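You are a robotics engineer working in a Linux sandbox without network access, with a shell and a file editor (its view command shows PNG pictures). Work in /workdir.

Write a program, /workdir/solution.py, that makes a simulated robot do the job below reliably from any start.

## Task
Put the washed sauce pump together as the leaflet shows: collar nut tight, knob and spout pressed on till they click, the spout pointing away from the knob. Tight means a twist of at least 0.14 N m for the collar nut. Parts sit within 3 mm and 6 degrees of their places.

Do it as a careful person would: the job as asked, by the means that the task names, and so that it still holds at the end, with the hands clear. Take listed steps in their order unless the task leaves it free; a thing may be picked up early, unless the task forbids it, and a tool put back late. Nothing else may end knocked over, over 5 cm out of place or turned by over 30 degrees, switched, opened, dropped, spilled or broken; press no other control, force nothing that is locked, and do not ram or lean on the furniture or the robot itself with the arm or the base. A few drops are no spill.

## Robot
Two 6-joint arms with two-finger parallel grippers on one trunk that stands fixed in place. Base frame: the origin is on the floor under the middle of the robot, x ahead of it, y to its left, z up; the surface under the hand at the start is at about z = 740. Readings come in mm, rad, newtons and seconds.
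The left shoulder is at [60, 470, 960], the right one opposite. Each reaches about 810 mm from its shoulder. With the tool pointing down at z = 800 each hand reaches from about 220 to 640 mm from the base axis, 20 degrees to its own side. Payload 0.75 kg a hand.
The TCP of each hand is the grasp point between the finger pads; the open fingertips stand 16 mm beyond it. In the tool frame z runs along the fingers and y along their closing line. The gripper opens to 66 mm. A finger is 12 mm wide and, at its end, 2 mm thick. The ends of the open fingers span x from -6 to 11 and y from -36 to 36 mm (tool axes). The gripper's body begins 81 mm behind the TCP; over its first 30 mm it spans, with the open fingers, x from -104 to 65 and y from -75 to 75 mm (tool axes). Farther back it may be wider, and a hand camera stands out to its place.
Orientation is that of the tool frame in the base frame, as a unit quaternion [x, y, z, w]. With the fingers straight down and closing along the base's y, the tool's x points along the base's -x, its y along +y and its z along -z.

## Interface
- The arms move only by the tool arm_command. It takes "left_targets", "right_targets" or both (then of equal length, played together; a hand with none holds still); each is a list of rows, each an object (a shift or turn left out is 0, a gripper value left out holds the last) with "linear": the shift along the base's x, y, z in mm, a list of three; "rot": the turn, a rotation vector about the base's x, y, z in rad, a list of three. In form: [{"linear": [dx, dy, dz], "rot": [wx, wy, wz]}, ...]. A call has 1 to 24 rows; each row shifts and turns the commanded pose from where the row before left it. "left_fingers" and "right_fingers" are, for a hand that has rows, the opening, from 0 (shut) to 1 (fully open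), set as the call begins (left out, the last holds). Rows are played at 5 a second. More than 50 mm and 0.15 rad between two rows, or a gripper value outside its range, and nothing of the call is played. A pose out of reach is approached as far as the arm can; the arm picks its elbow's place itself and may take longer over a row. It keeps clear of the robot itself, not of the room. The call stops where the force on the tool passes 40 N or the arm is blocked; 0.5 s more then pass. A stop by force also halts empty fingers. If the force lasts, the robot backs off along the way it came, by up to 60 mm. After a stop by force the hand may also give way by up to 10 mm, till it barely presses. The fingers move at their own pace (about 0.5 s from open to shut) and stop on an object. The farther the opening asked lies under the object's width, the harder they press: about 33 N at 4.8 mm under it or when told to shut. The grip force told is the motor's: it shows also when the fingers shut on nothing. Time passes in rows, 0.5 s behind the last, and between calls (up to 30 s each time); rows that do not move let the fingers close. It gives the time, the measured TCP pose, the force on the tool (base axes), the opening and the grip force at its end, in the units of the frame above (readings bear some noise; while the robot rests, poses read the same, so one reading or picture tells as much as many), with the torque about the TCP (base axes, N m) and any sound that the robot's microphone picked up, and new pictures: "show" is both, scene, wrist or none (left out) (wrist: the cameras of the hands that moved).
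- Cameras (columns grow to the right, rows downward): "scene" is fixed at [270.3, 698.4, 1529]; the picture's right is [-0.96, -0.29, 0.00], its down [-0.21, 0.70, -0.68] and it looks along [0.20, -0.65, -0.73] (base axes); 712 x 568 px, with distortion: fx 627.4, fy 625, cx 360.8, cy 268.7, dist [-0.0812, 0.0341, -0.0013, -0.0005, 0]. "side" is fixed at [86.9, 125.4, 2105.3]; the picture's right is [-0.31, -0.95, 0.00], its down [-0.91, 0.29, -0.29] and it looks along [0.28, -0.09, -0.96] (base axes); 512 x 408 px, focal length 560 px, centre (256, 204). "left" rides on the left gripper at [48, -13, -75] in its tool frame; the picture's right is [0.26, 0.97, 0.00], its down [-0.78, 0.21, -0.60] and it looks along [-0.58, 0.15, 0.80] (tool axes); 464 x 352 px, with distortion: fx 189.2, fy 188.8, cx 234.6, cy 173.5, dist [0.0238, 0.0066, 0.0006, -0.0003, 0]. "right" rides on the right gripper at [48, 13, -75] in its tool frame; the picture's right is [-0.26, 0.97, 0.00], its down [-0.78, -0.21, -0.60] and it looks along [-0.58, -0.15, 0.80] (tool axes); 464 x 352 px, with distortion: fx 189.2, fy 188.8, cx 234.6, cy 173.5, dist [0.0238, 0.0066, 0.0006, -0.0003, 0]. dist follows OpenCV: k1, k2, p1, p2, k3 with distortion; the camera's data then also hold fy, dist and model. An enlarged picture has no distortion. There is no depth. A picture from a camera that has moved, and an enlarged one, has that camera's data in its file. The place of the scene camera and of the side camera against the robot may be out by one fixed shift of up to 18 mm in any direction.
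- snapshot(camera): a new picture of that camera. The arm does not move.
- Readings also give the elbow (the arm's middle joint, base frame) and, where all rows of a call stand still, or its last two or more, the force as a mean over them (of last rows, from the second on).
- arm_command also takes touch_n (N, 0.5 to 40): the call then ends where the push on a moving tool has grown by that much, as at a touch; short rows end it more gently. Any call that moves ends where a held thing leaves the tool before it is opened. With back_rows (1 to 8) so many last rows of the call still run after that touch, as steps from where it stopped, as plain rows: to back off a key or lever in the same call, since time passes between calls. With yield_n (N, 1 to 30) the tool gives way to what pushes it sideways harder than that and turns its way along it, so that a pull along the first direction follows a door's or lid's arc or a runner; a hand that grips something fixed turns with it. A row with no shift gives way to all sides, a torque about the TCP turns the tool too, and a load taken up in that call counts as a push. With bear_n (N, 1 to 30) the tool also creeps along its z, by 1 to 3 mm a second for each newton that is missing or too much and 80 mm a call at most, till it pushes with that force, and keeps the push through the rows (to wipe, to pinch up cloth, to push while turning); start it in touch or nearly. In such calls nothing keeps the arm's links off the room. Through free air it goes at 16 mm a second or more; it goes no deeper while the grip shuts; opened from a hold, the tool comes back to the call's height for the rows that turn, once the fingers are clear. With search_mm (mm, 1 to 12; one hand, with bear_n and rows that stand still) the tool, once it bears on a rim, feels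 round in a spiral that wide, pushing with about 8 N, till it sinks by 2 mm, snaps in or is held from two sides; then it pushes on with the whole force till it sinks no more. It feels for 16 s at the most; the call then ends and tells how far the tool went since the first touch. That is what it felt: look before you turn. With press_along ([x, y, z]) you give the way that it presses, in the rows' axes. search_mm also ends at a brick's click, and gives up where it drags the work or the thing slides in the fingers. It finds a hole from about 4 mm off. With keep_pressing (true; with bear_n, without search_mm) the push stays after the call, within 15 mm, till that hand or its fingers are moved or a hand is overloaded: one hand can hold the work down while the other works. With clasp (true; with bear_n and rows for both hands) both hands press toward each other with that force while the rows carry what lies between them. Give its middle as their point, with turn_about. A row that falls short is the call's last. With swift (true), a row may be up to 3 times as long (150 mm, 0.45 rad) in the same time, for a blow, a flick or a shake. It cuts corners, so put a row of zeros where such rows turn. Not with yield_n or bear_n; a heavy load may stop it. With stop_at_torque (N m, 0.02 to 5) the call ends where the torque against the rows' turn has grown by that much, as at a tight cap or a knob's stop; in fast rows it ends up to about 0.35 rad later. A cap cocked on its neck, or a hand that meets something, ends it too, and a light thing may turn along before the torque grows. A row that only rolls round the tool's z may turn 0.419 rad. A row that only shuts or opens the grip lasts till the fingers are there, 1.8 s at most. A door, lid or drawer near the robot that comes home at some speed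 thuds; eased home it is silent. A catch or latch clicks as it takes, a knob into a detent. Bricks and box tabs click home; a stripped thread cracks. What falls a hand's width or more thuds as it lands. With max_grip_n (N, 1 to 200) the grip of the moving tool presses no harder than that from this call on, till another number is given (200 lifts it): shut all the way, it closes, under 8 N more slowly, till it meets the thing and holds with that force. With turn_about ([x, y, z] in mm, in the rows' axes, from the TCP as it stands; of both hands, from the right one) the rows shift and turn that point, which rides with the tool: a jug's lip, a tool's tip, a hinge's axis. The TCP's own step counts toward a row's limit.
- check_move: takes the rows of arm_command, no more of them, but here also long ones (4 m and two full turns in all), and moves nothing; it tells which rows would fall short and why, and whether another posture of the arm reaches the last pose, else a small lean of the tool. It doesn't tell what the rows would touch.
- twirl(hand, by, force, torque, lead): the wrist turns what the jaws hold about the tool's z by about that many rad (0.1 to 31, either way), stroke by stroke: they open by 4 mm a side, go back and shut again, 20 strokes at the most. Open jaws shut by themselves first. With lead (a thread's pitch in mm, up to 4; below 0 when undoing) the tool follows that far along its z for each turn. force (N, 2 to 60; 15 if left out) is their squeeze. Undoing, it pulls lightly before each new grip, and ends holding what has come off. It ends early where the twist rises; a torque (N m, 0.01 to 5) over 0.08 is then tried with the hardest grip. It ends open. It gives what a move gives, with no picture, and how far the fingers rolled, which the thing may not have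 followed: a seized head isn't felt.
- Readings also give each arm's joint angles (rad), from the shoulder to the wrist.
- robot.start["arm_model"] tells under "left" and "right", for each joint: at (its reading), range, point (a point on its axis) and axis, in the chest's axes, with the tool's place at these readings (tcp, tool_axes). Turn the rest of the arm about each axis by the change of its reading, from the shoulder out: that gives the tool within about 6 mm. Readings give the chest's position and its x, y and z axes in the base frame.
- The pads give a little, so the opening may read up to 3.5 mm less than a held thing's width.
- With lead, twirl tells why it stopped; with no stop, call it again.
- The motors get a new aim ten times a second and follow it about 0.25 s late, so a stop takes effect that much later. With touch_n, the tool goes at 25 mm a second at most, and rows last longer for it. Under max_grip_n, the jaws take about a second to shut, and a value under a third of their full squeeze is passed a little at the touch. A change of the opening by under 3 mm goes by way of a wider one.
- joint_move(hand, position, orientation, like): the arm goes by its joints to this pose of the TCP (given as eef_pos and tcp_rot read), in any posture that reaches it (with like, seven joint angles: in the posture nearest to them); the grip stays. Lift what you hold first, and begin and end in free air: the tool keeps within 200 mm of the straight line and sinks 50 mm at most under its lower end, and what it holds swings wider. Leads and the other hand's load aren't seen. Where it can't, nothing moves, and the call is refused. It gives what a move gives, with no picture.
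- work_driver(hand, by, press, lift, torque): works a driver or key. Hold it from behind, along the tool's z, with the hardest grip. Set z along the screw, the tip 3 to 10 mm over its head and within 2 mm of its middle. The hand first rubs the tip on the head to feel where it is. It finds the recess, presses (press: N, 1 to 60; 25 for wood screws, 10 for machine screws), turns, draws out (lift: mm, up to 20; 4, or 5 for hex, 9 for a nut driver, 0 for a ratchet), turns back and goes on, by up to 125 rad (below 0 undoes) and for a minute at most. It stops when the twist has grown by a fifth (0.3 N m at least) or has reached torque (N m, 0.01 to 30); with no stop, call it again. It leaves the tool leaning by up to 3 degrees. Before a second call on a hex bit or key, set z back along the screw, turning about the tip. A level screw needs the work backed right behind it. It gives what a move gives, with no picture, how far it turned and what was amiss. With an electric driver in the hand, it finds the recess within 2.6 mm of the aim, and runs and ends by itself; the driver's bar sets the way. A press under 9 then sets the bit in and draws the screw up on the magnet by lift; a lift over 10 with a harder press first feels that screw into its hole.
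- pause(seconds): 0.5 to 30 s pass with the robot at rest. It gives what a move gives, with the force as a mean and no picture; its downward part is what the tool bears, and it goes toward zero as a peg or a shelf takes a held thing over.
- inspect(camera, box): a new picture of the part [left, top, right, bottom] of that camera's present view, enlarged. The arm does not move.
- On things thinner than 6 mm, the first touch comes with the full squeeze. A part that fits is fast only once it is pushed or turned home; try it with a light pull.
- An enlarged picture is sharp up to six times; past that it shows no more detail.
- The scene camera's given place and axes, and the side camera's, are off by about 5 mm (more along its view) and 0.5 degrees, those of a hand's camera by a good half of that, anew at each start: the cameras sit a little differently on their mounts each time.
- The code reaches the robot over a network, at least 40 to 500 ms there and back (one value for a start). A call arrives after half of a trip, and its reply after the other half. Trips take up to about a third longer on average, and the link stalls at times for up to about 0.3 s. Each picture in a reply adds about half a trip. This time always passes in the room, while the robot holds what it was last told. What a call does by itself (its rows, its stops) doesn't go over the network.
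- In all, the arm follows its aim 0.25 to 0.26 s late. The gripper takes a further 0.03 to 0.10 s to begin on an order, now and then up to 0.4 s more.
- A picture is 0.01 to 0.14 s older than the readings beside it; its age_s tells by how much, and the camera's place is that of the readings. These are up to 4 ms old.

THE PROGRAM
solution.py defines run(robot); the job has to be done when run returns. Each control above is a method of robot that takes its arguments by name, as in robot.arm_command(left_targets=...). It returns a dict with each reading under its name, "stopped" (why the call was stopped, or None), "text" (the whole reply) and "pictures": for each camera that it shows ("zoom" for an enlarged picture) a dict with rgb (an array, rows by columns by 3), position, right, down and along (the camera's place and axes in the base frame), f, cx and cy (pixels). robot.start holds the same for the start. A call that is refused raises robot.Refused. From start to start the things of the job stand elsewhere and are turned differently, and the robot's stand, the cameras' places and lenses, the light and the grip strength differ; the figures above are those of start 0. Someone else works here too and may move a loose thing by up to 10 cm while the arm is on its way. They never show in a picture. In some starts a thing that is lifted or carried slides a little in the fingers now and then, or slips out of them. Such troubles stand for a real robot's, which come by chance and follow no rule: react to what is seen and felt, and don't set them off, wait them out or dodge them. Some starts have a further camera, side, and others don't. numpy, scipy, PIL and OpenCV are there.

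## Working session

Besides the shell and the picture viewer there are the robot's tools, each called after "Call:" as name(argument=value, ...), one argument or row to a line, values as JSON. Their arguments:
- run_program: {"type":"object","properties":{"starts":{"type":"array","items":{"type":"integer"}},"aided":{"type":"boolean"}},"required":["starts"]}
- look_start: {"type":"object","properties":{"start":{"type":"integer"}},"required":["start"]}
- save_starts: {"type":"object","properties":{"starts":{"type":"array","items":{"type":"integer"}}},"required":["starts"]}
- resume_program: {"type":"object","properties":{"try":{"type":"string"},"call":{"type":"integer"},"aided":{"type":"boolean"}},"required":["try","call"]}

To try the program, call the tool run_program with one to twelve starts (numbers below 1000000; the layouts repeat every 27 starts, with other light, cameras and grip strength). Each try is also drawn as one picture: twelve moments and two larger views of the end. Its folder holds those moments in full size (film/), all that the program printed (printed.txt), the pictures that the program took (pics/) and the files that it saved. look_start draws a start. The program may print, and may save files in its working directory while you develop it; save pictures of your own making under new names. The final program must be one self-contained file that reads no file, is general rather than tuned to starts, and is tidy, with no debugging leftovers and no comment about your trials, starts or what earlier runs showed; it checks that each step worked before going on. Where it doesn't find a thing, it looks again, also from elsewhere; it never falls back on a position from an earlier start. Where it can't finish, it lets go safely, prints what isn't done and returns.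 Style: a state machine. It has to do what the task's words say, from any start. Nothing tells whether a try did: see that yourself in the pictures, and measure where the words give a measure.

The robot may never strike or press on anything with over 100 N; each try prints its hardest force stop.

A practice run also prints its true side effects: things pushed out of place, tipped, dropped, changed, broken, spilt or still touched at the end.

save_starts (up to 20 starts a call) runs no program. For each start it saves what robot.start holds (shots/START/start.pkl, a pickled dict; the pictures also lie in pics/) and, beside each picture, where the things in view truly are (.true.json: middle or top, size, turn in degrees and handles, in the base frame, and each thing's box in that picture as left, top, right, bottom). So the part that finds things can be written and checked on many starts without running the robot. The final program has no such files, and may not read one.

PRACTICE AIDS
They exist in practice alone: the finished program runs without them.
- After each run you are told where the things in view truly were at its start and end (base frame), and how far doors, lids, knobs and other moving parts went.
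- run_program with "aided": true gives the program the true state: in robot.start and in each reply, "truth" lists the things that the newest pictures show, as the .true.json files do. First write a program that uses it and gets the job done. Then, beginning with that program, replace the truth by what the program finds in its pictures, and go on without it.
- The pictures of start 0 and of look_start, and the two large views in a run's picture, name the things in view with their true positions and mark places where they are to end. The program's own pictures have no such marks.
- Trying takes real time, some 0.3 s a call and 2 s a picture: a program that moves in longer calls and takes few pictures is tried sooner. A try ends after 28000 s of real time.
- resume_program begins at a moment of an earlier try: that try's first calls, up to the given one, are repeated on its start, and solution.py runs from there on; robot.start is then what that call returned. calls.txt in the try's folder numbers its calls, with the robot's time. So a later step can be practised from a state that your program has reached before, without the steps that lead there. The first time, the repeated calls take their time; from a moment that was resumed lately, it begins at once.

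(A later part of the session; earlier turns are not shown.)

```bash
cd /workdir && cat src/g_scene.py
```

```text
# ---------------------------------------------------------------- finding things

FLAT = (50, 50, 0.3), (0.3, 0.3, 30)


def board_in(view):
    """The board's pose as one fixed view has it, or None."""
    r, g, b = cv2.blur(view.rgb, (5, 5)).transpose(2, 0, 1).astype(np.float32) + 3
    green = np.float32((g > 1.2 * r) & (g > 1.13 * b))
    board, best = Thing(BOARD), 0.35
    cells = grid(np.arange(-400, 400, 4), np.arange(-700, 700, 4), [0]).reshape(200, 350, 3)
    for T in shift((500, 0, BOARD_TOP)) @ about(2, np.arange(-30, 31, 2) * DEG):
        seen = cv2.remap(green, view.project(apply(T, cells))[0].astype(np.float32), None, cv2.INTER_LINEAR)
        share = cv2.blur(cv2.blur(seen, (155, 71), borderType=cv2.BORDER_CONSTANT), (5, 5))
        if share.max() > best:
            best, board.T = share.max(), T @ shift(cells.reshape(-1, 3)[share.argmax()])
    if board.T is None:
        return None
    poses = hunt([view], [board], board, scatter(1500, (12, 12, 18), (0, 0, 2)), 3)
    return board.T if best_fit([view], [board], board, poses, spread(15, (0.7, 0.7, 3))) > 0.3 else None


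class Scene:
    """What stands on the table, and how to find it. Its frame is the board's mean place in the fixed views."""

    def __init__(self, views):
        told = {view.eye: T for view in views if (T := board_in(view)) is not None}
        if not told:
            raise Trouble("the draining board is not in sight")
        middle = np.mean(list(told.values()), 0)
        self.board = Thing(BOARD, shift(np.r_[middle[:2, 3], BOARD_TOP]) @ about(2, heading(middle[:, 0])))
        for eye, T in told.items():
            eye.T = self.board.T @ inv(T) @ eye.T
        self.leaflet, self.parts = Part("leaflet", LEAFLET, [0 * X]), make_parts()
        self.jar, self.lid, self.body, self.nut, self.knob, self.spout, self.plunger, self.spring = self.parts[:8]
        self.rings, self.balls = self.parts[8:10], self.parts[10:]

    @property
    def things(self):
        return [thing for thing in (self.board, self.leaflet, *self.parts) if thing.local is not None]

    @property
    def pump(self):
        return [thing for thing in self.things if thing.rides(self.jar)]

    def rattle(self):
        """How freely each part in the pump can move on what it rides on, from the bottom up."""
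        parts = sorted(self.pump[1:], key=lambda part: sum(part.rides(other) for other in self.parts))
        return {part: spread((1, 1, 0.1 if part.seated else 1), (2, 2, 1) if part is self.plunger else (0.1, 0.1, 1))
                for part in parts}

    def spots(self):
        """Points all over the table, the board and the jar where a part may lie."""
        spots = apply(self.board.T, grid(np.arange(-225, 280, 3), np.arange(-450, 451, 3), [TABLE - BOARD_TOP]))
        for thing, height in (self.board, 0), (self.jar, JAR_RIM + 3 if self.lid.seated else JAR_FLOOR):
            if thing.local is not None:
                spots[(abs(apply(inv(thing.T), spots)) < thing.shape.high)[:, :2].all(1), 2] = thing.T[2, 3] + height
        return spots

    def gaps(self, points, but=None):
        """How far points are from the table, the robot's trunk and the things."""
        gap = np.minimum(points[..., 2] - TABLE, np.maximum(*(points - TRUNK.high).T[::2]).T)
        for thing in self.things:
            if thing is not but:
                near = norm(points - thing.middle) < thing.shape.radius + 70
                near &= points[..., 2] < apply(thing.T, thing.shape.touch)[:, 2].max() + 70
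                gap[near] = np.minimum(gap[near], thing.distance(points[near]))
        return gap

    def unknown(self, points):
        """How deep (0 to 1) points are in the low space beside the board, where other things may lie."""
        return ramp(abs(apply(inv(self.board.T), points)[..., 1]), 340, 420) * ramp(points[..., 2], 880, 800)

    def drop(self, part, way, most):
        """Slides a part along a way till it rests on something, if that is within so many mm."""
        points = apply(part.T, part.shape.touch)
        under = [t for t in self.things if t is not part and t.middle[2] < part.middle[2] + 12
                 and t.distance(part.middle) < part.shape.radius + most and t in (self.board, self.lid)]
        above, below = -most, most
        while below - above > 0.4:
            t = (above + below) / 2
            moved = points + t * way
            free = min([moved[:, 2].min() - TABLE] + [thing.distance(moved).min() for thing in under]) > -0.3
            above, below = (t, below) if free else (above, t)
        if -most < above and below < most:
            part.T = shift(above * way) @ part.T

    def credit(self, views, part):
        """The evidence for a part, less if it would hang in the air or take up the room of another thing."""
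        points = apply(part.T, part.shape.touch)
        gap = self.gaps(points, part).min() * (not part.parent)
        near = [thing for thing in self.things[1:] if thing is not part and thing.distance(part.middle) < part.shape.radius]
        clash = gap < -7 or any(thing.distance(points).min() < -3 for thing in near)
        clash |= any(norm(thing.middle - part.middle) < 9 for thing in near if thing.shape.radius < 35 or not thing.seated)
        return evidence(views, part)[0] - 0.18 * ramp(abs(gap), 2, 8) - 0.5 * clash

    def fit_loose(self, views, part, T, mm=4):
        """Fits a part that lies near this pose, level or leaning on something, and gives the evidence for it."""
        part.T, results = T, []
        views = [view for view in views if view.frames(apply(T, part.shape.touch)).mean() > 0.15]
        if not views:
            return 0
        scale = max(view.scale(part.middle) for view in views)
        main = max(views, key=lambda view: view.sees(apply(T, part.shape.touch[::10])).sum())
        sight = unit(part.middle - main.eye.T[:3, 3])
        for lean in 7, 0.5:
            if lean < 1:
                up = min((part.T[:3, :3] @ stand[2, :3] for stand in part.stands), key=lambda up: angle(up, Z))
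                part.T = turn(swing(up, Z), part.middle) @ part.T
            self.drop(part, sight, 22)
            steps = steps_at(part.T, shift(part.middle), scatter(400, (mm, mm, 0), (lean, lean, 6)))
            part.T, mm = hunt(views, [part], part, steps, max(3, round(scale)), 1)[0], 2
            for depth, reaches in (3, (6, 4)), (0.7, (3, 3)):
                self.drop(part, sight, 8 * (depth < 1))
                known = spread_at(part.T, shift(part.middle), (3, 3, depth), (lean, lean, 8))
                fit(views, [part], {part: known}, [round(r * max(1, scale / 2)) for r in reaches], 200)
            results.append((self.credit(views, part) - 0.005 * lean, part.T))
        score, part.T = max(results, key=lambda r: r[0])
        return score

    def guesses(self, view, part, spots):
        """Likely poses of a part on these spots, level or leaning off an edge of the board."""
        coarse, which = np.unique((spots[:, :2] // 12) @ (1, 1000), return_index=True, return_inverse=True)[1:]
        in_sight = view.sees(spots[coarse] + 25 * Z) | view.sees(spots[coarse] + 0.8 * part.shape.high * Z)
        spots = spots[in_sight[which] & view.frames(spots)]
        ways = [(part.rests, spots)]
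        for out in (X, -X, Y, -Y) * (part.shape is not BALL):
            at = apply(inv(self.board.T), spots)
            beyond = at @ out - abs(out) @ BOARD.high
            band = spots[(abs(beyond - 8) < 0.6 * part.shape.radius) & (abs(at) < BOARD.high + 30).all(1)]
            lean = turn(self.board.T[:3, :3] @ np.cross(Z, out) * min(17, 800 / part.shape.radius) * DEG)
            ways.append((lean @ part.rests, np.c_[band[:, :2], np.full(len(band), TABLE + 8)]))
        return distinct([f for rests, at in ways if len(at) for f in likely_poses(view, part.shape, rests, at)], 7)

    def fit_closely(self, view, part):
        """Fits a part in a close view, which also tells apart the ways round that look alike from afar."""

        def weigh(bonus):
            score = self.credit([view], part)
            results.append((explained([view], part) + 20 * score + bonus, score, part.T))

        results, scale, is_round = [], view.scale(part.middle), len(part.twins) > 1
        starts = [part.T, *(part.T @ flip for flip in part.alike)] + [shift(part.middle - part.shape.middle)] * is_round
        for start in starts:
            part.T, middle = start, shift(apply(start, part.shape.middle))
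            ranges = [(6, (18, 18, 0))] if is_round else [(5, (5, 5, 12)), ((20, 20, 1), (0, 0, 55))]
            steps = steps_at(start, middle, np.vstack([scatter(6000, *limits) for limits in ranges]))
            for part.T in [start] + hunt([view], [part], part, steps, max(3, round(1.3 * scale)), 2):
                track([view], [part], part, shift(part.middle), 1.2, 3.5, 800)
                weigh(2 * (start is starts[0]))
        for start in starts[0], max(results, key=lambda r: r[0])[2]:
            self.fit_loose([view], part, start, 5)
            weigh(4)
        _, score, part.T = max(results, key=lambda r: r[0])
        return score

    def screen(self, views):
        for view in views:
            view.screens = [t for t in view.screens if not isinstance(t, Part) and t is not self.board] + self.things

    def find(self, views, part, near=None, least=0.42):
        """Looks for a part where it was, then anywhere or near a point. Gives the evidence; with none, it has no pose."""

        def weigh(T, bonus=0.0):
            score = self.fit_loose(views, part, T) - 0.3 * ramp(evidence(views, part)[1], 0.8, 0.1) * (not bonus)
            doubt = 0.2 * sum(norm(part.middle - point) < 20 for point in part.not_at)
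            upset = 0.06 * (1 - part.T[2, 2]) * (part.shape.radius < 35)
            results.append((score + bonus - doubt - upset, score - doubt, part.T))
            return max(result[0] for result in results)

        results = [(least, 0, None)]
        self.screen(views)
        if part.local is None or part.parent or weigh(part.T, 0.15) < 0.8:
            part.parent = part.local = None
            spots = self.spots()
            spots = spots if near is None else spots[norm((spots - near)[:, :2]) < 130]
            self.screen(views)
            for rank, poses in enumerate(itertools.zip_longest(*[self.guesses(view, part, spots) for view in views])):
                if max(weigh(T) for T in poses if T is not None) > 0.85 - 0.06 * rank:
                    break
        _, score, part.local = max(results, key=lambda result: result[0])
        self.screen(views)
        return score

    def find_tumbled(self, views, part, score):
        """Looks for a part lying any way up on or against the jar. Gives the evidence, if that is better than it was."""
        tilts = [about(axis, tilt * DEG) for axis in (0, 1) for tilt in range(-105, 106, 15)]
        tilts = tilts if len(part.twins) == 1 else about(0, np.arange(0, 181, 15) * DEG)
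        rests, results = np.vstack([part.yawed(part.standing(R), 30) for R in tilts]), [(score, part.local)]
        around = apply(self.jar.T, grid(np.arange(-160, 161, 4), np.arange(-136, 137, 4), [0]))
        clearest = sorted(views, key=lambda view: -view.sees(around[::40] + 70 * Z).sum())[:4]
        for height, view in itertools.product((0, 100, 50), clearest):
            spots = around[view.frames(around + height * Z)] + height * Z
            for part.T in distinct(likely_poses(view, part.shape, rests, spots), 4) if len(spots) else ():
                for doubt in ((2, 2, 13), 7, 4000), (1.5, 2.5, 800):
                    track(views, [part], part, pose(view.eye.T[:3, :3], part.middle), *doubt)
                if (score := self.credit(views, part)) > 0.5:
                    results.append((score, part.T))
            score, part.local = max(results, key=lambda result: result[0])
            if score > 0.65:
                break
        self.screen(views)
        return score

    def find_pump(self, views):
        """Looks for the jar, with all that is in it, round where it was. Gives whether it was found."""
        jar, was = self.jar, self.jar.T
        poses = [was] + hunt(views, self.pump, jar, scatter(16000, (125, 125, 0), (0, 0, 45)), 7, 8)
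        if best_fit(views, self.pump, jar, poses, spread((20, 20, 2), (1, 1, 15)), (14, 9, 6, 4, 3)) < 0.45:
            jar.T = was
        return jar.T is not was

    def review(self, views, lost=None):
        """Makes sure where the parts are that aren't fitted yet. Gives the evidence for each, and from how many views."""
        self.screen(views)
        if self.jar.local is None:
            self.find(views, self.jar)
        else:
            self.find_pump(views)
        scores = {part: 0 for part in self.parts[1:] if not part.seated}
        for part in 2 * list(scores):
            was = part.parent, part.local
            if part.parent and not self.find(views, part, self.jar.middle, 0.6):
                part.parent, part.local = was
                scores[part] = self.credit(views, part) if part is self.lid else 1
            elif scores[part] < 0.6 and (part.local is None or evidence(views, part)[1] > 0.5):
                scores[part] = self.find(views, part)
        if lost and lost.shape is not BALL and scores[lost] < 0.6 and self.jar.local is not None:
            scores[lost] = self.find_tumbled(views, lost, scores[lost])
        return {part: (score, evidence(views, part)[1] if score else 0) for part, score in scores.items()}

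    def sits(self, views, part, seat, least=0.4):
        """Whether a part is down on its seat. If not, it has the pose where it was seen, or none."""
        part.local, results = seat, []
        home = part.T
        for handicap, height, mm, degrees, tries in ((0, 0, (1, 1, 0.5), (0.5, 0.5, 2), 300), (0.08, 0, (1, 1, 2.5), 3, 800),
                                                     (0.13, 15, (4, 4, 9), 6, 5000)):
            part.T = shift(height * Z) @ home
            results.append((track(views, [part], part, shift(part.middle), mm, degrees, tries) - handicap, part.local))
            if results[-1][0] > 0.75:
                break
        share, part.local = max(results, key=lambda r: r[0])
        if share < least:
            part.parent = part.local = None
            return False
        rise = apply(part.local - seat, part.shape.touch)[:, 2]
        if not -5.5 < rise.mean() < 3 or rise.max() > 5 or rise.min() < -7:
            return False
        part.local = shift(np.r_[part.local[:2, 3], seat[2, 3]]) @ about(2, heading(part.local[:, 0]))
        return True

    def lies_inside(self, view, part, mouth):
        """Whether a view down a tube shows a ball or the spring in it."""
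        if part.shape is BALL:
            inside = view.colour_at("red", mouth + grid(*[np.arange(-8, 8.1, 0.5)] * 2, [0])).mean() > 0.05
        else:
            inside = support([view], [part], 1.2) > 0.46
        if not inside:
            part.parent = part.local = None
        return inside

    def find_leaflet(self, views):
        self.leaflet.T = self.board.T @ shift((270, 0, TABLE - BOARD_TOP))
        poses = hunt(views, [self.leaflet], self.leaflet, scatter(12000, (85, 190, 0), (0, 0, 26)), 10, 8)
        if best_fit(views, [self.leaflet], self.leaflet, poses, spread(*FLAT), (20, 12, 7, 4)) < 0.4:
            self.leaflet.local = None
```

```bash
cd /workdir && cat src/i_hand.py
```

```text
# ---------------------------------------------------------------- what an arm does by sight

AROUND = np.r_[np.eye(3), -np.eye(3)]
# Postures to wait in: drawn up with the hand hanging, or folded flat.
HOMES = [np.array([way, *bends]) for bends in ((-0.9, 2.25, 0, 1.5, 0), (-1.5, 2.85, 0, 0.4, 0)) for way in (0.5, 0, -0.6, -1.2)]


class Worker(Arm):
    """An arm that looks through the camera on its hand."""

    def __init__(self, robot, name, fixed_view):
        super().__init__(robot, name)
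        self.camera, self.scene, self.held, self.held_width = Camera(robot, name, self.eye), None, None, 0
        self.mate, self.post, self.parked, self.knows_fingers = None, None, False, False
        table = grid(np.linspace(290, 710, 10), np.linspace(-420, 380, 16), [BOARD_TOP])
        self.home = max(HOMES, key=lambda q: fixed_view.sees(table, None, self.limbs(q)).mean() + 0.15 * q[1])

    def limbs(self, q):
        """The arm in a posture, as things that can stand in a camera's way."""
        _, upper, fore, *_, tool = self.links.frames(q)
        poses = upper, fore, tool, tool @ shift(25 * Y), tool @ shift(-25 * Y)
        return [Thing(shape, T, margin=12) for shape, T in zip(LIMBS, poses)]

    def gaps(self, points):
        """How far points are from this hand and its forearm."""
        elbow, wrist = (T[:3, 3] for T in self.links.frames(self.q)[2:4])
        forearm = norm(points[:, None] - np.linspace(elbow, wrist, 8)).min(1) - 45
        return np.min([forearm] + [part.distance(points) for part in (self.hand, *self.fingers)], 0)

    def park(self):
        self.post = None
        if not self.parked:
            if self.scene:
                self.follow(way_between(self.scene, self, self.home))
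            self.jump(self.home)
        self.parked = True

    def travel(self, H, opening=None):
        """Takes the hand to a pose and sees where it is; first to a place above, while that is in much doubt."""
        self.parked, self.post, q = False, None, self.links.joints(H)
        if np.trace(self.links.pose_doubt(q)[:3, :3]) > 12 ** 2:
            self.follow(way_between(self.scene, self, q + (0, -0.3, 0.2, 0, 0.1, 0)), opening=opening)
            self.orient()
        self.follow(way_between(self.scene, self, self.links.joints(H)), opening=opening)
        return self.orient()

    @property
    def screens(self):
        return self.fingers + self.scene.things + ([] if self.mate.parked else [self.mate.hand, *self.mate.fingers])

    def look_at(self, *things, points=(), border=12):
        points = np.vstack([apply(t.T, t.shape.touch) for t in things] + list(points))
        return (self.post or self.camera).close_up((points[:, None] + border * AROUND).reshape(-1, 3), self.screens)

    def find_fingers(self, view):
        """Learns how the camera sits on the hand."""
        poses = hunt([view], self.fingers, self.eye, scatter(1500, 7, 0), 2)
        self.knows_fingers = best_fit([view], self.fingers, self.eye, poses, spread(3, 0.3), (5, 4, 3, 3)) > 0.5

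    def orient(self):
        """Takes a wide picture and learns from it where the hand is."""
        view, board = self.camera.whole(self.screens), self.scene.board
        if not self.knows_fingers and not self.held:
            self.find_fingers(view)
        marks = [thing for thing in self.scene.things if thing not in (self.held, self.mate.held)]
        doubt, expected = self.links.pose_doubt(self.q), self.hand.T
        mm, degrees = np.sqrt(np.diag(doubt)).reshape(2, 3) / [[1], [DEG]]
        tries, cell = (8000, 6) if norm(degrees) > 3 else (1200, 3)
        steps = scatter(tries, np.minimum(2 * mm, 8), 2.7 * degrees)
        poses = [expected] + hunt([view], marks, self.hand, steps, cell, cell - 1)
        if best_fit([view], marks, self.hand, poses, inv(doubt), (2 * cell, cell + 1, 4, 3)) < 0.3:
            self.hand.T = expected
            return view
        loose = {thing: thing.T for thing in marks if thing is not board and not thing.parent}
        free = {self.hand: inv(doubt), **{thing: spread((2.5, 2.5, 1), (1, 1, 1.5)) for thing in loose}}
        left = fit([view], marks, free, (5, 4, 3, 3), 250)[:6, :6]
        self.links.learn(self.q, self.hand.T, left)
        for thing, T in loose.items():
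            thing.T = T
        return view

    def overview(self, target, height):
        """A sharp view of the table round a target, from as nearly above it as the arm allows."""
        toward, choices = unit((self.links.shoulder - target) * (0.5, 1, 0)), []
        for slant in 0.3, 0.55, 0.8, 1.1:
            cost, H = vantage(self.scene, self, target + height * (Z + slant * toward), target, 50)
            choices.append((cost + 12 * slant, H))
        self.travel(min(choices, key=lambda choice: choice[0])[1], 66)
        fingers = [Thing(finger.shape, finger.T, margin=finger.margin) for finger in self.fingers]
        view = self.camera.mosaic(target + 0.75 * height * ALL_ROUND[:, :3, 0], 0.9, fingers)
        view.eye = Thing(None, view.eye.T)
        return view

    @property
    def holds(self):
        return self.held is not None and self.width > 0.3 * self.held_width

    @property
    def pads(self):
        return self.hand.T @ shift((3, 0, 9))

    def see_held(self, view, much=1.0):
        """Fits the held part, which may have slid and turned between the fingers."""
        part, share = self.held, 1
        slips = [((6, 0.3, 6), (0.7, 22, 0.7))] + [((1.5, 0.6, 1.5), (9, 4, 9))] * (part.shape in (BODY, SPOUT))

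        def follow(mm, degrees, tries=500):
            return track([view], [part], part, self.pads, mm, degrees, tries), part.T

        if view.plain(part)[0] is view:
            share, T = follow(np.array([2, 0.6, 2]) * much, np.array([1.5, 5, 1.5]) * much)
        if share < 0.68:
            results = [(share + 0.065, T)]
            for slip in slips:
                part.T = T
                follow(*slip, 7000)
                results.append(follow((1.5, 0.6, 1.5), 2.5, 1000))
            share, part.T = max(results, key=lambda r: r[0])
        if share < 0.35 or not self.holds:
            raise Trouble(f"the {part.name} is not in the fingers as it should be")

    def see_pump(self, view, much=1.0):
        """Fits the jar with all that is in it, or else a watching eye to it. Gives False if it isn't where it was."""
        jar, pump = self.scene.jar, self.scene.pump
        if sum(elbow_room(line.pixels()[0]) @ line.border for line in outlines([view], pump, 250)) < 15:
            return True
        mover = view.eye if view.eye.rides(jar) else jar
        was, top, results = mover.T, jar.T @ shift(JAR_RIM * Z), []
        level = turn(np.clip(swing(jar.T[:3, 2], Z), -0.005, 0.005) * (mover is jar), top[:3, 3])
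        for wide in 1, 3:
            mover.T = level @ was
            mm, degrees = np.array([(2.5 * wide, 2.5 * wide, 1.5 * wide), (0.4, 0.4, 1.5 * wide)]) * much
            results.append((track([view], pump, mover, top, mm, degrees, 500 * wide ** 2) - 0.03 * wide, mover.T))
            if results[-1][0] > 0.57:
                break
        share, mover.T = max(results, key=lambda r: r[0])
        if share < 0.37:
            mover.T = was
            return False
        fit([view], pump, {mover: spread_at(mover.T, top, 1, 0.2), **self.scene.rattle()}, (5, 4, 3, 3), 300)
        return True

    def go_to_pump(self, H, opening):
        """Takes the hand to a pose near the pump, and finds the pump from there."""
        view = self.travel(H, opening)
        if not self.see_pump(view) and not self.scene.find_pump([view]):
            raise Trouble("the pump is not where it was")

    def watch(self, target):
        """Takes up a post beside the pump. From there on, the camera's place is reckoned from the pump."""
        if not self.post:
            self.go_to_pump(lookout(self.scene, self, self.mate, target), 66)
            self.post = Camera(self.robot, self.name, Thing(None, inv(self.scene.jar.T) @ self.eye.T, self.scene.jar))
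            self.view_of_pump(*self.scene.pump)

    def view_of_pump(self, *things, **window):
        """A close view of some of the pump, which is fitted to it."""
        view = self.look_at(*things, **window)
        if not self.see_pump(view, 0.6):
            self.post = None
            raise Trouble("the pump is not where it was")
        return view

    def gauge(self, thing, point, doubt):
        """Sees from both hands where the held part is against a point of the pump; more widely if the views disagree."""
        part, jar, things = self.held, self.scene.jar, self.scene.pump + [self.held]
        frame, near = shift(apply(thing.T, point)), apply(thing.T, point + 35 * AROUND)
        own, other = views = [self.look_at(part, points=near), self.mate.view_of_pump(part, points=near, border=8)]
        self.see_held(own, 0.4)
        for mm, widely in (doubt, False), (4, True):
            track(views, things, jar, frame, mm, np.array([0.15, 0.15, 0.4]) * mm, int(700 * mm))
            if widely:
                track(views, [part], part, self.pads, *((1.5, 5) if len(part.twins) == 1 else (2.5, 0.7)), 6000)
            free = {jar: spread_at(jar.T, frame, 1.5, (0.3, 0.3, 1)), other.eye: spread_at(other.eye.T, frame, 0.5, 0.1),
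                    part: spread_at(part.T, self.pads, (1.5, 0.7, 1.5), (1.5, 4, 1.5)), **self.scene.rattle()}
            fit(views, things, free, (7, 5, 4, 3), 300)
            if not 0 < support([other], [part]) < 0.45:
                break

    def take_hold(self, part, pick):
        """Goes in from nearby and shuts the fingers on the part."""
        grasp = pick.twin @ pick.grasp
        back, opening = -8 * (part.T @ grasp)[:3, 2], best_opening(self.scene, part, part.T @ grasp, pick.width)
        if abs(opening - self.width) > 2:
            self.grip(opening)
        self.settle(backed(part.T @ grasp, NEAR), back, 2.5, 3.5)
        if part.rides(self.scene.jar):
            self.view_of_pump(part, border=30)
        elif track([self.look_at(part)], [part], part, shift(apply(part.T @ grasp, 8 * Z)), 1.5, 1) < 0.35:
            raise Trouble(f"the {part.name} is no longer in front of the hand")
        self.settle(part.T @ grasp, back, 1.6, 1.6)
        self.grip(0, part.squeeze)
        if not max(pick.width - 6, 0.5) < self.width < pick.width + 4:
            raise Trouble(f"the fingers shut to {self.width:.0f} mm on the {part.name}")

    def grab(self, part, pick):
        """Takes hold of the part and lifts it."""
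        self.take_hold(part, pick)
        grasp = pick.twin @ pick.grasp
        off = step_to(pose(), inv(self.hand.T) @ part.T @ grasp) * (1, 0, 1, 0, 1, 0 if part.shape is LID else 1)
        part.parent, part.local = self.hand, nudge(pose(), off) @ inv(pick.grasp if part.shape is BALL else grasp)
        self.held, self.held_width, self.exerts = part, self.width, np.r_[part.weight * Z, 0, 0, 0]
        self.glide(shift(45 * Z) @ self.hand.T)
        self.see_held(self.look_at(part))

    def line_up(self, place, stage, twin):
        """Brings the held part over its place by sight."""
        part = self.held
        for attempt in range(7):
            self.settle(place.pose(stage) @ twin @ inv(part.local), 8 * Z, 0.9 * part.slack, 2.5)
            self.gauge(*place.stages[stage][:2], 1.2)
            miss = step_to(part.T @ inv(twin), place.pose(stage))
            if norm(miss[:2]) < part.slack + 0.15 * attempt and norm(miss[3:]) < (2 + 0.4 * attempt) * DEG:
                return
            if norm(miss[3:]) > 12 * DEG:
                break
        raise Trouble(f"the {part.name} can't be lined up")

    def lower(self, place, twin):
        """Takes the held part down to where it is let go. Where it catches on a rim, it is stirred till it slips over."""
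        part, self.clicked = self.held, False
        goal = place.pose(-1) @ twin @ inv(part.local)
        rim = (place.pose(-2) - place.pose(-1))[2, 3] - 6

        def height():
            return (self.hand.T - goal)[2, 3]

        def stir(radii, heights):
            ways = about(2, np.arange(len(radii)))[:, :3, 0]
            self.glide(*[shift(r * way + z * Z) @ goal for r, way, z in zip(radii, ways, heights)], pace=6, free=False)

        def work_down(to):
            for radius in 2.5, 3.5, 5:
                if height() > to and place.base is not self.scene.board:
                    stir(radius * np.sin(np.linspace(0, np.pi, 22)), height() - np.linspace(-2, 7, 22))
            if height() > to:
                raise Trouble(f"the {part.name} doesn't go in")

        if rim > 8:
            stir(part.stir * np.r_[0, 0, 0, 0.3, 0.6, [1] * 6, 0.5, 0], rim - np.minimum(np.arange(13) - 1, 8))
            work_down(rim - 3)
        self.exerts = np.zeros(6)
        self.glide(goal, pace=4, free=False)
        if self.width > 1.3 * self.held_width:
            raise Trouble(f"the {part.name} has caught and pries the fingers open")
        work_down(place.play)

    def drag(self, way):
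        """Pulls what the fingers hold so far along the table, aiming beyond by as much as the arm gives."""
        goal, beyond = shift(way) @ self.hand.T, np.zeros(3)
        for _ in range(3):
            self.glide(shift(beyond) @ goal, pace=6, free=False)
            beyond = np.clip(beyond + (goal - self.hand.T)[:3, 3] * (1, 1, 0), -28, 28)
        self.glide(self.hand.T, free=False)

    def press(self):
        """Presses the held part down ever harder till it clicks. The fingers may be in the way: then they hold higher."""

        def push(force):
            self.exerts[2] = -force
            self.glide(shift((self.hand.T - H)[2, 3] * Z) @ H, free=False)

        for most in 24, 36, 45:
            H = self.hand.T
            with contextlib.suppress(Trouble):
                while not self.clicked and -self.exerts[2] < most and norm(self.force) < 34:
                    push(4 - self.exerts[2])
            push(-self.exerts[2] / 3)
            push(0)
            if self.clicked:
                return
            T = self.held.T
            self.grip(self.width + 8)
            self.settle(shift(2.5 * Z) @ H, 6 * Z, 1.5, 1)
            self.grip(0)
            self.held.T = T
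        raise Trouble(f"the {self.held.name} doesn't click")

    def swing(self, axis, grasp, first, last, **options):
        """Takes the hand round the z axis of a pose, from one angle to another."""
        angles = np.linspace(first, last, int(abs(last - first) / 0.13) + 2)[1:]
        self.glide(*(axis @ about(2, angles) @ grasp), pace=45, **options)

    def let_go(self, base=None):
        part, self.held, self.exerts = self.held, None, np.zeros(6)
        self.grip(best_opening(self.scene, part, self.hand.T, self.width + 1.5))
        if part:
            part.attach(base)

    def back_off(self):
        self.glide(backed(self.hand.T, NEAR), backed(self.hand.T, FAR), pace=15)
```

```bash
cd /workdir && cat src/e_arm.py src/f_parts.py; cat dev/ed.py dev/t_plan.py
```

```text
# ---------------------------------------------------------------- one arm

UPPER, CROOK, FORE, HAND = np.hypot(59.55, 300), np.arctan2(59.55, 300), 300.0, 199.75
LOWEST = np.array([-3.054, -1.815, 0.035, -3.054, -1.833, -3.054])
HIGHEST = np.array([3.054, 1.222, 3.107, 3.054, 2.199, 3.054])
STIFFNESS = np.array([100, 220, 220, 55, 110, 25])


def weight_on(q):
    """Roughly the torque that the arm's weight puts on each joint (N m)."""
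    (_, _, _, s3, s4, _), (_, _, _, c3, c4, _) = np.sin(q).T, np.cos(q).T
    s, c = np.sin(q.T[1] + q.T[2]), np.cos(q.T[1] + q.T[2])
    elbow = 4 * s + 0.8 * (s * c4 + c * c3 * s4)
    return np.array([0 * s, 6 * np.sin(q.T[1] + CROOK) + elbow, elbow, -0.8 * s * s3 * s4,
                     0.8 * (c * s4 + s * c3 * c4), 0 * s]).T


class Linkage:
    """Where joint readings truly put a hand: the arm's geometry, with errors that are learnt from its camera.

    The errors are a step of the whole arm, an offset and a sag of each joint, and a passing step of the hand.
    """
    PASSING = np.r_[[1.5] * 3, [0.5 * DEG] * 3] ** 2
    GRAIN = np.r_[[0.4] * 3, [0.08 * DEG] * 3] ** 2

    def __init__(self, side, q):
        self.side, self.shoulder = side, np.array([60, -470 * side, 960.0])
        self.errors = np.zeros(24)
        self.doubt = np.diag(np.r_[np.r_[[30] * 3, np.array([0.5, 0.5, 0.7, 0.7, 0.7, 1, 4, 3, 4]) * DEG,
                                         0, 0.002, 0.002, 0.015, 0.015, 0] ** 2, self.PASSING])
        self.learn(q, self.true_pose(q), inv(inv(self.pose_doubt(q)) + spread(12, 90)))

    def frames(self, q):
        """The frames of the six joints and of the tool, by the book."""
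        q, s = np.asarray(q).T, self.side
        links = (shift(self.shoulder) @ about(2, s * q[0]), about(1, q[1]),
                 shift((59.55, 0, 300)) @ about(1, q[2] - np.pi / 2), shift(FORE * X) @ about(0, s * q[3]),
                 about(1, q[4]), about(0, s * q[5]), shift(HAND * X) @ about(1, np.pi / 2))
        return list(itertools.accumulate(links, np.matmul))

    def jacobian(self, q):
        *joints, tool = self.frames(q)
        axes = np.array([T[:3, k] * (1 if k == 1 else self.side) for T, k in zip(joints, (2, 1, 1, 0, 1, 0))])
        return np.c_[np.cross(axes, tool[:3, 3] - np.array(joints)[:, :3, 3]), axes].T

    def book_joints(self, T):
        """Joint angles for tool poses by the book, always with the wrist bent the same way."""
        wrist = T[..., :3, 3] - HAND * T[..., :3, 2] - self.shoulder
        way, span = np.arctan2(wrist[..., 1], wrist[..., 0]), np.clip(norm(wrist), 20, UPPER + FORE - 1e-3)
        slope = angle(wrist, Z)
        upper = slope - np.arccos((UPPER ** 2 + span ** 2 - FORE ** 2) / (2 * UPPER * span)) - CROOK
        fore = slope + np.arccos((FORE ** 2 + span ** 2 - UPPER ** 2) / (2 * FORE * span))
        M = about(1, np.pi / 2 - fore) @ about(2, -way) @ T
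        return np.stack([self.side * way, upper, fore - upper,
                         self.side * np.arctan2(M[..., 1, 2], -M[..., 2, 2]),
                         np.arccos(np.clip(M[..., 0, 2], -1, 1)),
                         self.side * np.arctan2(M[..., 0, 1], -M[..., 0, 0])], -1)

    def offsets(self, q, errors):
        return errors[6:12] + errors[12:18] * weight_on(q)

    def ends(self, errors):
        return shift(errors[:3]) @ turn(errors[3:6], self.shoulder), nudge(np.eye(4), errors[18:])

    def true_pose(self, q, errors=None):
        errors = self.errors if errors is None else errors
        base, hand = self.ends(errors)
        return base @ self.frames(q + self.offsets(q, errors))[-1] @ hand

    def joints(self, T):
        """The readings at which the hand truly has these poses."""
        base, hand = self.ends(self.errors)
        true = self.book_joints(inv(base) @ T @ inv(hand))
        return true - self.offsets(true - self.offsets(true, self.errors), self.errors)

    def slopes(self, q):
        T = self.true_pose(q)
        return np.array([step_to(T, self.true_pose(q, self.errors + 1e-5 * e)) for e in np.eye(24)]).T / 1e-5

    def pose_doubt(self, q):
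        J = self.slopes(q)
        return J @ self.doubt @ J.T

    def learn(self, q, T, doubt):
        """Takes in that the hand was seen at T, which leaves it in so much doubt."""
        J = self.slopes(q)
        before = J @ self.doubt @ J.T
        gain = self.doubt @ J.T @ inv(before)
        for _ in range(4):
            self.errors = self.errors + gain @ step_to(self.true_pose(q), T)
        self.doubt = self.doubt - gain @ (before - doubt) @ gain.T
        self.doubt = (self.doubt + self.doubt.T) / 2

    def forget(self, moved):
        """Lets the passing error fade as the joints move."""
        kept = np.r_[np.ones(18), np.full(6, np.exp(-moved / 0.6))]
        self.errors, self.doubt = self.errors * kept, self.doubt * np.outer(kept, kept)
        self.doubt[18:, 18:] += np.diag((1 - kept[18:] ** 2) * self.PASSING + (moved > 0) * self.GRAIN)


class Lag:
    """How far a motor must aim past its joint to move it: sag and friction, both learnt as the arm moves."""
    SAG = np.array([0, 2.7, 2.4, 13, 10.5, 0]) / 1000
    DRAG = np.array([[4.5, 4.5, 5.5, 1.2, 1.5, 3.3], [0, 1.05, 0, 0, 0, 0]]) / 1000
    SCATTER = np.array([1.0, 2.6, 5, 3, 4.3, 4]) / 1000

    def __init__(self):
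        self.learnt = np.tile([0.0, 1.0], (6, 1))
        self.doubt = np.array([np.diag([s, 0.25]) ** 2 for s in self.SCATTER])

    def terms(self, q, way):
        return np.c_[np.ones(6), way * (self.DRAG[0] + self.DRAG[1] * abs(weight_on(q)))]

    def lead(self, q, way):
        return dot(self.terms(q, way), self.learnt) - self.SAG * weight_on(q)

    def unsettle(self, much):
        self.doubt[:, 0, 0] += much * self.SCATTER ** 2

    def learn(self, q, way, lead, joints):
        terms = self.terms(q, way)
        spread_ = dot(self.doubt, terms[:, None])
        gain = joints[:, None] * spread_ / (dot(spread_, terms) + self.SCATTER ** 2)[:, None]
        self.learnt += gain * np.clip(lead - self.lead(q, way), -5 * self.SCATTER, 5 * self.SCATTER)[:, None]
        self.doubt -= gain[:, :, None] * spread_[:, None]


class Trouble(Exception):
    """Something didn't go as planned."""


class Arm:
    """Moves one arm by its joints, making up for their friction, and keeps track of its hand."""

    def __init__(self, robot, name):
        self.robot, self.name, self.side = robot, name, 1 if name == "right" else -1
        self.q = np.delete(robot.start[name + "_joint angles"], 2)
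        self.links = Linkage(self.side, self.q)
        self.hand, self.clicked = Thing(PALM, margin=3), False
        self.fingers = [Thing(shape, None, self.hand, 1.2) for shape in FINGERS]
        self.read(robot.start)
        self.eye = Thing(None, inv(self.links.frames(self.q)[-1]) @ told_pose(robot.start["pictures"][name]), self.hand)
        self.aim, self.way, self.lag = self.q, np.zeros(6), Lag()
        self.exerts = np.zeros(6)

    def read(self, reply):
        q = np.delete(reply[self.name + "_joint angles"], 2)
        missing = reply[self.name + "_eef_pos"] - self.links.frames(q)[-1][:3, 3]
        q += np.clip(np.linalg.pinv(self.links.jacobian(q)[:3]) @ missing, -5e-4, 5e-4)
        self.links.forget(norm(q - self.q))
        self.q, self.hand.T = q, self.links.true_pose(q)
        self.force, self.torque = (np.array(reply[self.name + key]) for key in ("_wrist_force", "_ft_torque"))
        self.width, self.reply = reply[self.name + "_gripper_width"], reply
        self.clicked |= any(sound in str(reply.get("heard")) for sound in ("snap", "click"))
        for finger, side in zip(self.fingers, (1, -1)):
            finger.local = shift(side * self.width / 2 * Y)

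    def jump(self, q):
        """Lets the robot find its own way to these joint angles, which also tells where it aims."""
        T = self.links.frames(q)[-1]
        self.read(self.robot.joint_move(hand=self.name, position=T[:3, 3].tolist(), like=np.insert(q, 2, 0).tolist(),
                                        orientation=Rotation.from_matrix(T[:3, :3]).as_quat().tolist()))
        self.aim, self.way = q, np.zeros(6)

    def send(self, aims, opening=None, **options):
        """Has the motors aim at these joint angles in turn."""
        poses, rows = self.links.frames(np.vstack([self.aim, *aims]))[-1], []
        for step in map(step_to, poses, poses[1:]):
            n = int(max(norm(step[:3]) / 49, norm(step[3:]) / 0.147)) + 1
            rows += [{"linear": (step[:3] / n).tolist(), "rot": (step[3:] / n).tolist()}] * n
        if opening is not None:
            options[self.name + "_fingers"] = float(np.clip(opening / 66, 0, 1))
        for first in range(0, len(rows), 24):
            self.read(self.robot.arm_command(**{self.name + "_targets": rows[first:first + 24]}, **options))
            if why := self.reply["stopped"]:
                self.aim = self.q
                if "is now the measured" not in why:
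                    self.jump(self.q + self.lag.lead(self.q, 0))
                raise Trouble(f"the {self.name} arm was {why}")
        self.aim = aims[-1]

    def give(self, q):
        """How far the joints give under the force and torque that the hand is to exert."""
        return self.exerts * np.repeat((0.001, 1), 3) @ self.links.jacobian(q) / STIFFNESS

    def follow(self, path, free=True, **options):
        """Takes the joints along a path. In free air, where they come to rest tells how they lag."""
        aims, last, driven, start = [], self.q, np.zeros(6, bool), self.q
        for q in path:
            moves = abs(q - last) > 0.5 * Lag.SCATTER
            self.way, last = np.where(moves, np.sign(q - last), self.way), np.where(moves, q, last)
            driven |= moves
            aims.append(q + self.lag.lead(q, self.way) + self.give(q))
        self.lag.unsettle(0.05 + min(2 * norm(path[-1] - start), 1))
        self.send(aims, **options)
        if free:
            self.lag.learn(self.q, self.way, self.aim - self.q - self.give(self.q), driven)

    def line(self, goals, pace):
        """The joint path that takes the hand straight to each of these poses, at so many mm a row."""
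        poses = [self.hand.T]
        for goal in goals:
            step = step_to(poses[-1], goal)
            n = int(max(norm(step[:3]), 250 * norm(step[3:])) / pace) + 1
            poses += [nudge(poses[-1], share * step) for share in np.arange(1, n + 1) / n]
        return np.unwrap(self.links.joints(np.array(poses)), axis=0)[1:]

    def glide(self, *goals, pace=10, **options):
        self.follow(self.line(goals, pace), **options)

    def settle(self, goal, run_up, across, up):
        """Comes to a pose from one side, a few times over if the hand comes to rest too far from it."""
        for attempt in range(5):
            self.glide(shift(run_up) @ goal, shift(run_up / 2) @ goal, goal)
            miss = step_to(self.hand.T, goal) / (1 + 0.15 * attempt)
            if norm(miss[:2]) < across and abs(miss[2]) < up:
                break

    def grip(self, opening, force=200):
        self.send([self.aim] * 2, opening, max_grip_n=force)
# ---------------------------------------------------------------- the parts and how they can be held

ALL_ROUND = round_z(24)
EITHER_END = np.vstack([ALL_ROUND, ALL_ROUND @ about(0, np.pi)])
PITCHES = about(1, np.arange(48) * 7.5 * DEG)
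EVERY_WAY = (ALL_ROUND[:, None] @ PITCHES).reshape(-1, 4, 4)
SPARE, NEAR, FAR = 9, 22, 60


def barrier(value, easy, limit):
    """A cost that is nothing while the value is easy, 4 at its limit and steep beyond."""
    x = np.square(np.maximum((easy - value) / (easy - limit), 0))
    return x + 3 * x * x * x


def hand_balls(opening):
    """Middles and radii of balls that fill the hand, the more amply the farther they are from the fingertips."""
    balls = np.vstack([(FINGER_BALLS + (0, opening / 2, 0, 0)) * (1, side, 1, 1) for side in (1, -1)] + [PALM_BALLS])
    return balls[:, :3], balls[:, 3] + 0.05 * (16 - balls[:, 2])


def backed(H, mm):
    """Hand poses drawn back along the fingers, and after a while upward too."""
    beyond = max(mm - NEAR, 0)
    return shift(0.6 * beyond * Z) @ H @ shift((0.5 * beyond - mm) * Z)


def hold(at, width, depth, ways=PITCHES, cost=0.0):
    """Grasps, turned in all these ways, that have a point of a part so deep past the TCP."""
    return [(grasp, width, cost) for grasp in shift(at) @ ways @ shift((-3, 0, -depth))]


class Part(Thing):
    """A loose thing.

    rests: the ways in which it lies on something flat (rotation vectors, degrees); the first few are steady.
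    twins: the turns round its middle that leave it as it was. alike: those that leave it looking much the same.
    """

    def __init__(self, name, shape, rests, holds=(), twins=None, alike=(), steady=1, squeeze=200, weight=0,
                 slack=1.0, stir=2.0):
        super().__init__(shape, margin=1.5 if shape.envelope else 0.5)
        self.name, self.squeeze, self.weight, self.steady, self.slack = name, squeeze, weight, steady, slack
        self.stir, self.seated, self.not_at = stir, False, []
        self.twins = round_z(1) if twins is None else shift(shape.middle) @ twins @ shift(-shape.middle)
        self.alike = [turn(way * DEG, shape.middle) for way in alike]
        self.stands = [self.standing(turn(rest * DEG)) for rest in rests]
        self.rests = np.vstack([self.yawed(T, 36 if shape.radius > 30 else 12) for T in self.stands])
        if holds:
            grasps, widths, costs = map(np.array, zip(*holds))
            for width in set(widths):
                middles, radii = hand_balls(width + SPARE)
                for mm in 0, 15:
                    some = (widths == width) & (costs < 8)
                    gaps = shape.distance(apply(backed(grasps[some], mm), middles)) - radii
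                    costs[some] += barrier(gaps.min(1), 3.5, 0.5)
            self.grasps, self.widths, self.costs = grasps[costs < 8], widths[costs < 8], costs[costs < 8]

    def lose(self):
        """Forgets where the part is, and doubts that place from now on."""
        self.not_at.append(self.middle)
        self.parent = self.local = None

    def standing(self, R):
        """The pose of the part, turned so, with its middle above the origin and its lowest point level with it."""
        return shift(np.r_[-apply(R, self.shape.middle)[:2], -apply(R, self.shape.touch)[:, 2].min()]) @ R

    def yawed(self, stand, n):
        return round_z(1 if len(self.twins) > 1 and abs(stand[2, 2]) > 0.99 else n) @ stand


def make_parts():
    up, lying, over = 0 * X, 90 * X, 180 * X
    across, along = (np.vstack(round_z(4)[k::2, None] @ PITCHES) for k in (1, 0))
    coarse = EVERY_WAY[::2]
    tabs = hold((-74, 0, 20.7), 4, 8, across) + hold((74, 0, 20.7), 4, 8, across)
    walls = [grasp for at, ways in ((-72.2 * X, across), (72.2 * X, across), (-47.2 * Y, along))
             for grasp in hold(at + (JAR_RIM - 8) * Z, 5.5, 6, ways)]
    tubes = [grasp for x, width in ((BARREL_X, 32), (OUTLET_X, 23)) for z, ways in ((102, EVERY_WAY), (65, coarse), (35, coarse))
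             for grasp in hold((x, 0, z), width, 8, ways)]
    pipes = hold(28 * Z, 24, 10, EVERY_WAY) + hold(8 * Z, 16, 10, coarse, 1) + hold(44 * Z, 12, 11, coarse, 2)
    pipes += hold((30, 0, 60), 12, 11.5, about(1, np.pi / 2) @ coarse, 1)
    rod = hold(72 * Z, 10, 6) + hold(68 * Z, 10, 12, cost=0.5) + hold(30 * Z, 10, 11) + hold(7 * Z, 25, 9)
    rims = hold(8 * Z, 22, 12) + hold(11 * Z, 22, 12, cost=1.5)
    rims += [grasp for roll in about(0, np.array([-16, 16]) * DEG) for grasp in hold(8 * Z, 23, 13, roll @ PITCHES, 4)]
    return [Part("jar", JAR, [up], walls),
            Part("lid", LID, [up], tabs, alike=[180 * Z], weight=1.5, stir=0),
            Part("pump body", BODY, [up, 91 * X, -91 * X], tubes, alike=[180 * Z], steady=3, weight=2.5),
            Part("collar nut", NUT, [up, lying, over], hold(16 * Z, 45, 6) + hold(21 * Z, 45, 10, cost=1), ALL_ROUND, [over]),
            Part("knob", KNOB, [up, lying, over], hold(11.5 * Z, 36, 9) + hold(11.5 * Z, 36, 13, cost=1), ALL_ROUND, [over],
                 stir=1),
            Part("spout", SPOUT, [103 * X, -103 * X, 31 * Y], pipes, steady=2),
            Part("plunger", PLUNGER, [up, 96 * X], rod, ALL_ROUND, steady=2),
            Part("spring", SPRING, [up, lying], hold(33 * Z, 24, 8), EITHER_END, np.outer(range(60, 360, 60), Z),
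                 squeeze=20),
            *[Part("ring", RING, [up, lying], rims, EITHER_END, squeeze=24, stir=0.5) for _ in range(2)],
            *[Part("ball", BALL, [up], hold(0 * Z, 14, 10, round_z(1)) + hold(0 * Z, 14, 13, round_z(1), 1.5), EVERY_WAY,
                   squeeze=14, slack=2.0) for _ in range(2)]]
def sub(f,*pairs):
    f='/workdir/'+(f if '/' in f else f'src/{f}.py');s=open(f).read()
    for a,b in zip(pairs[::2],pairs[1::2]):
        assert a in s,(f,a);s=s.replace(a,b)
    open(f,'w').write(s)
def cut(f,a,b,new):
    "replace from a up to (not including) b; b None: to the end"
    f='/workdir/'+(f if '/' in f else f'src/{f}.py');s=open(f).read();i=s.index(a);j=len(s) if b is None else s.index(b,i+1)
    open(f,'w').write(s[:i]+new+s[j:])
exec(open('/workdir/dev/ov.py').read())
for r in sys.argv[1:]:
    J=_load(sorted(glob.glob(rdir(r)+'/ck/*_plan.pkl'))[0],SPY);W=J.scene;print(r,W.jar.T[:2,3].round(),end=': ')
    while J.steps:
        p=J.part;o=[];t0=time.time()
        for i in range(4):
            rt=Route(W,J.arms,p,J.steps[0].place,J.perches(),6);k=rt.first();A=k.arm;H=p.T@k.twin@k.grasp
            A.hand.T=H;p.parent=A.hand;p.local=inv(k.grasp);A.width=k.width
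            pl,tw=rt.next_place(A);H2=pl.pose(-1)@tw@k.grasp
            o.append(f"{A.name[0]}{k.width} {k.cost:.1f} {pitch(H)/DEG:.0f}>{pitch(H2)/DEG:.0f}")
            p.parent=None;p.T=pl.pose(-1)
            if pl is J.steps[0].place: break
            if p.shape is SPOUT and pl.base is W.body: p.T=shift(-5*Z)@p.T
        p.parent=J.steps[0].place.base;p.local=J.steps[0].seat;J.steps.pop(0)
        if len(o)>1 or k.cost>6: print(f'\n  {p.name[-6:]:6} {time.time()-t0:.0f}s',' | '.join(o),end='')
    print(flush=True)
```

```bash
cd /workdir && grep -n "NUT_HOME\|THREAD" src/c_shapes.py src/b_solids.py; grep -n "^NUT" -A2 src/c_shapes.py; cat dev/ov.py | head -50; cat dev/tb; cat dev/lg
```

```text
src/c_shapes.py:5:NUT_HOME, THREAD = 90.5, 3.0
5:NUT_HOME, THREAD = 90.5, 3.0
6-JAR_FLOOR, JAR_RIM, LID_SKIRT = 8.0, 95.0, 7.0
7-
--
61:NUT = Shape(Lathe("black", [(17, 0), (21, 0), (22.3, 1.4), (22.3, 25), (20.5, 27.8), (5.9, 27.8), (5.9, 24), (17, 24)]))
62-RING = Shape(Lathe("yellow", [(5.5, 1), (6.5, 0), (10.5, 0), (10.9, 0.4)] + tube(5.5, 10.9, 0, 12, 0.4, 1)[2:], pitch=2))
63-KNOB = Shape(Lathe("black", [(0, 12), (4, 12), (4, 1), (5, 0), (12, 0), (18, 5), (18, 18.2), (15, 22), (0, 22)]))
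exec(open('/workdir/dev/rp.py').read())
Spy(None,0,'/workdir/v/rp');QUIET=True
def stitch(tiles,size):
    f = tiles[0]["f"]
    centres = [np.array([tile["cx"], tile["cy"]]) * f / tile["f"] for tile in tiles]
    centre = np.max(centres, 0)
    total = np.zeros((*(centre - np.min(centres, 0) + size).astype(int)[::-1], 4), np.float32)
    for tile, own in zip(tiles, centres):
        fade = np.float32(np.outer(*map(np.hanning, tile["rgb"].shape[:2])) + 1e-4)[..., None]
        total += cv2.warpAffine(np.dstack([tile["rgb"] * fade, fade]), np.c_[np.eye(2) * f / tile["f"], centre - own],total.shape[1::-1], borderMode=cv2.BORDER_REPLICATE)
    return {"rgb": (total[..., :3] / total[..., 3:]).astype(np.uint8), "f": f, "cx": centre[0], "cy": centre[1]}
def first_survey(r):
    "views of the first survey and the scene as believed after it"
    d=rdir(r);f=sorted(glob.glob(d+'/ck/*_make_room.pkl'))[0];N=int(os.path.basename(f)[:3]);job=_load(f,SPY);V=[];tiles=[]
    for n in range(1,min(N,84)+1):
        nm,k,rp=rec(r,n)
        if nm=='inspect':
            tiles.append(rp['pictures']['zoom'])
            if os.path.exists(f'{d}/dbg/{n:03d}.pkl'):
                S=pickle.load(open(f'{d}/dbg/{n:03d}.pkl','rb'));F=[Thing(s,T,None,1.2) for s,T in zip(FINGERS*2,S['fingers'])] if k['camera'] in('left','right') else []
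                v=View(stitch(tiles,np.array(tiles[0]['rgb'].shape[1::-1])),Thing(None,S['eye']),F);v.cam=k['camera'];V.append(v);tiles=[]
    return job.scene,V
def off(p,T,T0):
    return norm(apply(T,p.shape.middle)-apply(T0,p.shape.middle)),min(norm(step_to(T@w,T0)[3:]) for w in p.twins[::max(1,len(p.twins)//48)])/DEG*(p.shape is not BALL)
def later_survey(r,a,b):
    "views taken in calls a+1..b and the job as it was at the survey that began at a"
    d=rdir(r);job=_load(glob.glob(f'{d}/ck/{a:03d}_survey.pkl')[0],SPY);V=[];tiles=[]
    for n in range(a+1,b+1):
        nm,k,rp=rec(r,n)
        if rp.get('truth'): job.truth=rp['truth']
        if nm=='inspect':
            tiles.append(rp['pictures']['zoom'])
            if os.path.exists(f'{d}/dbg/{n:03d}.pkl'):
                S=pickle.load(open(f'{d}/dbg/{n:03d}.pkl','rb'));F=[Thing(s,T,None,1.2) for s,T in zip(FINGERS*2,S['fingers'])] if k['camera'] in('left','right') else []
                v=View(stitch(tiles,np.array(tiles[0]['rgb'].shape[1::-1])),Thing(None,S['eye']),F);v.cam=k['camera'];V.append(v);tiles=[]
    return job,V
#!/bin/bash
# troubles of runs
for d in /workdir/runs/$1*; do echo "== $(basename $d) $(grep real= $d/log.txt | tail -1)"; /workdir/dev/lg $(basename $d) | grep -E "TROUBLE|true |${2:-ZZZ}" | cut -c1-${W:-130} | awk '/ true /{if(p)print "   "$0;p=0;next}{print;p=/TROUBLE/}'; done
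#!/bin/bash
# lg RUN from to [grep -v pattern]
d=$(ls -d /workdir/runs/*$1 | tail -1)
awk -v a=${2:-0} -v b=${3:-99999} '{if($1~/^[0-9]+$/)n=$1} n>=a&&n<=b' $d/log.txt | sed 's/  */ /g;s/\.0,/,/g;s/\[ /[/g;s/ \]/]/g;s/ real=.*//' | grep -Ev "${4:-ZZZZ}" | cut -c1-${W:-200}
```

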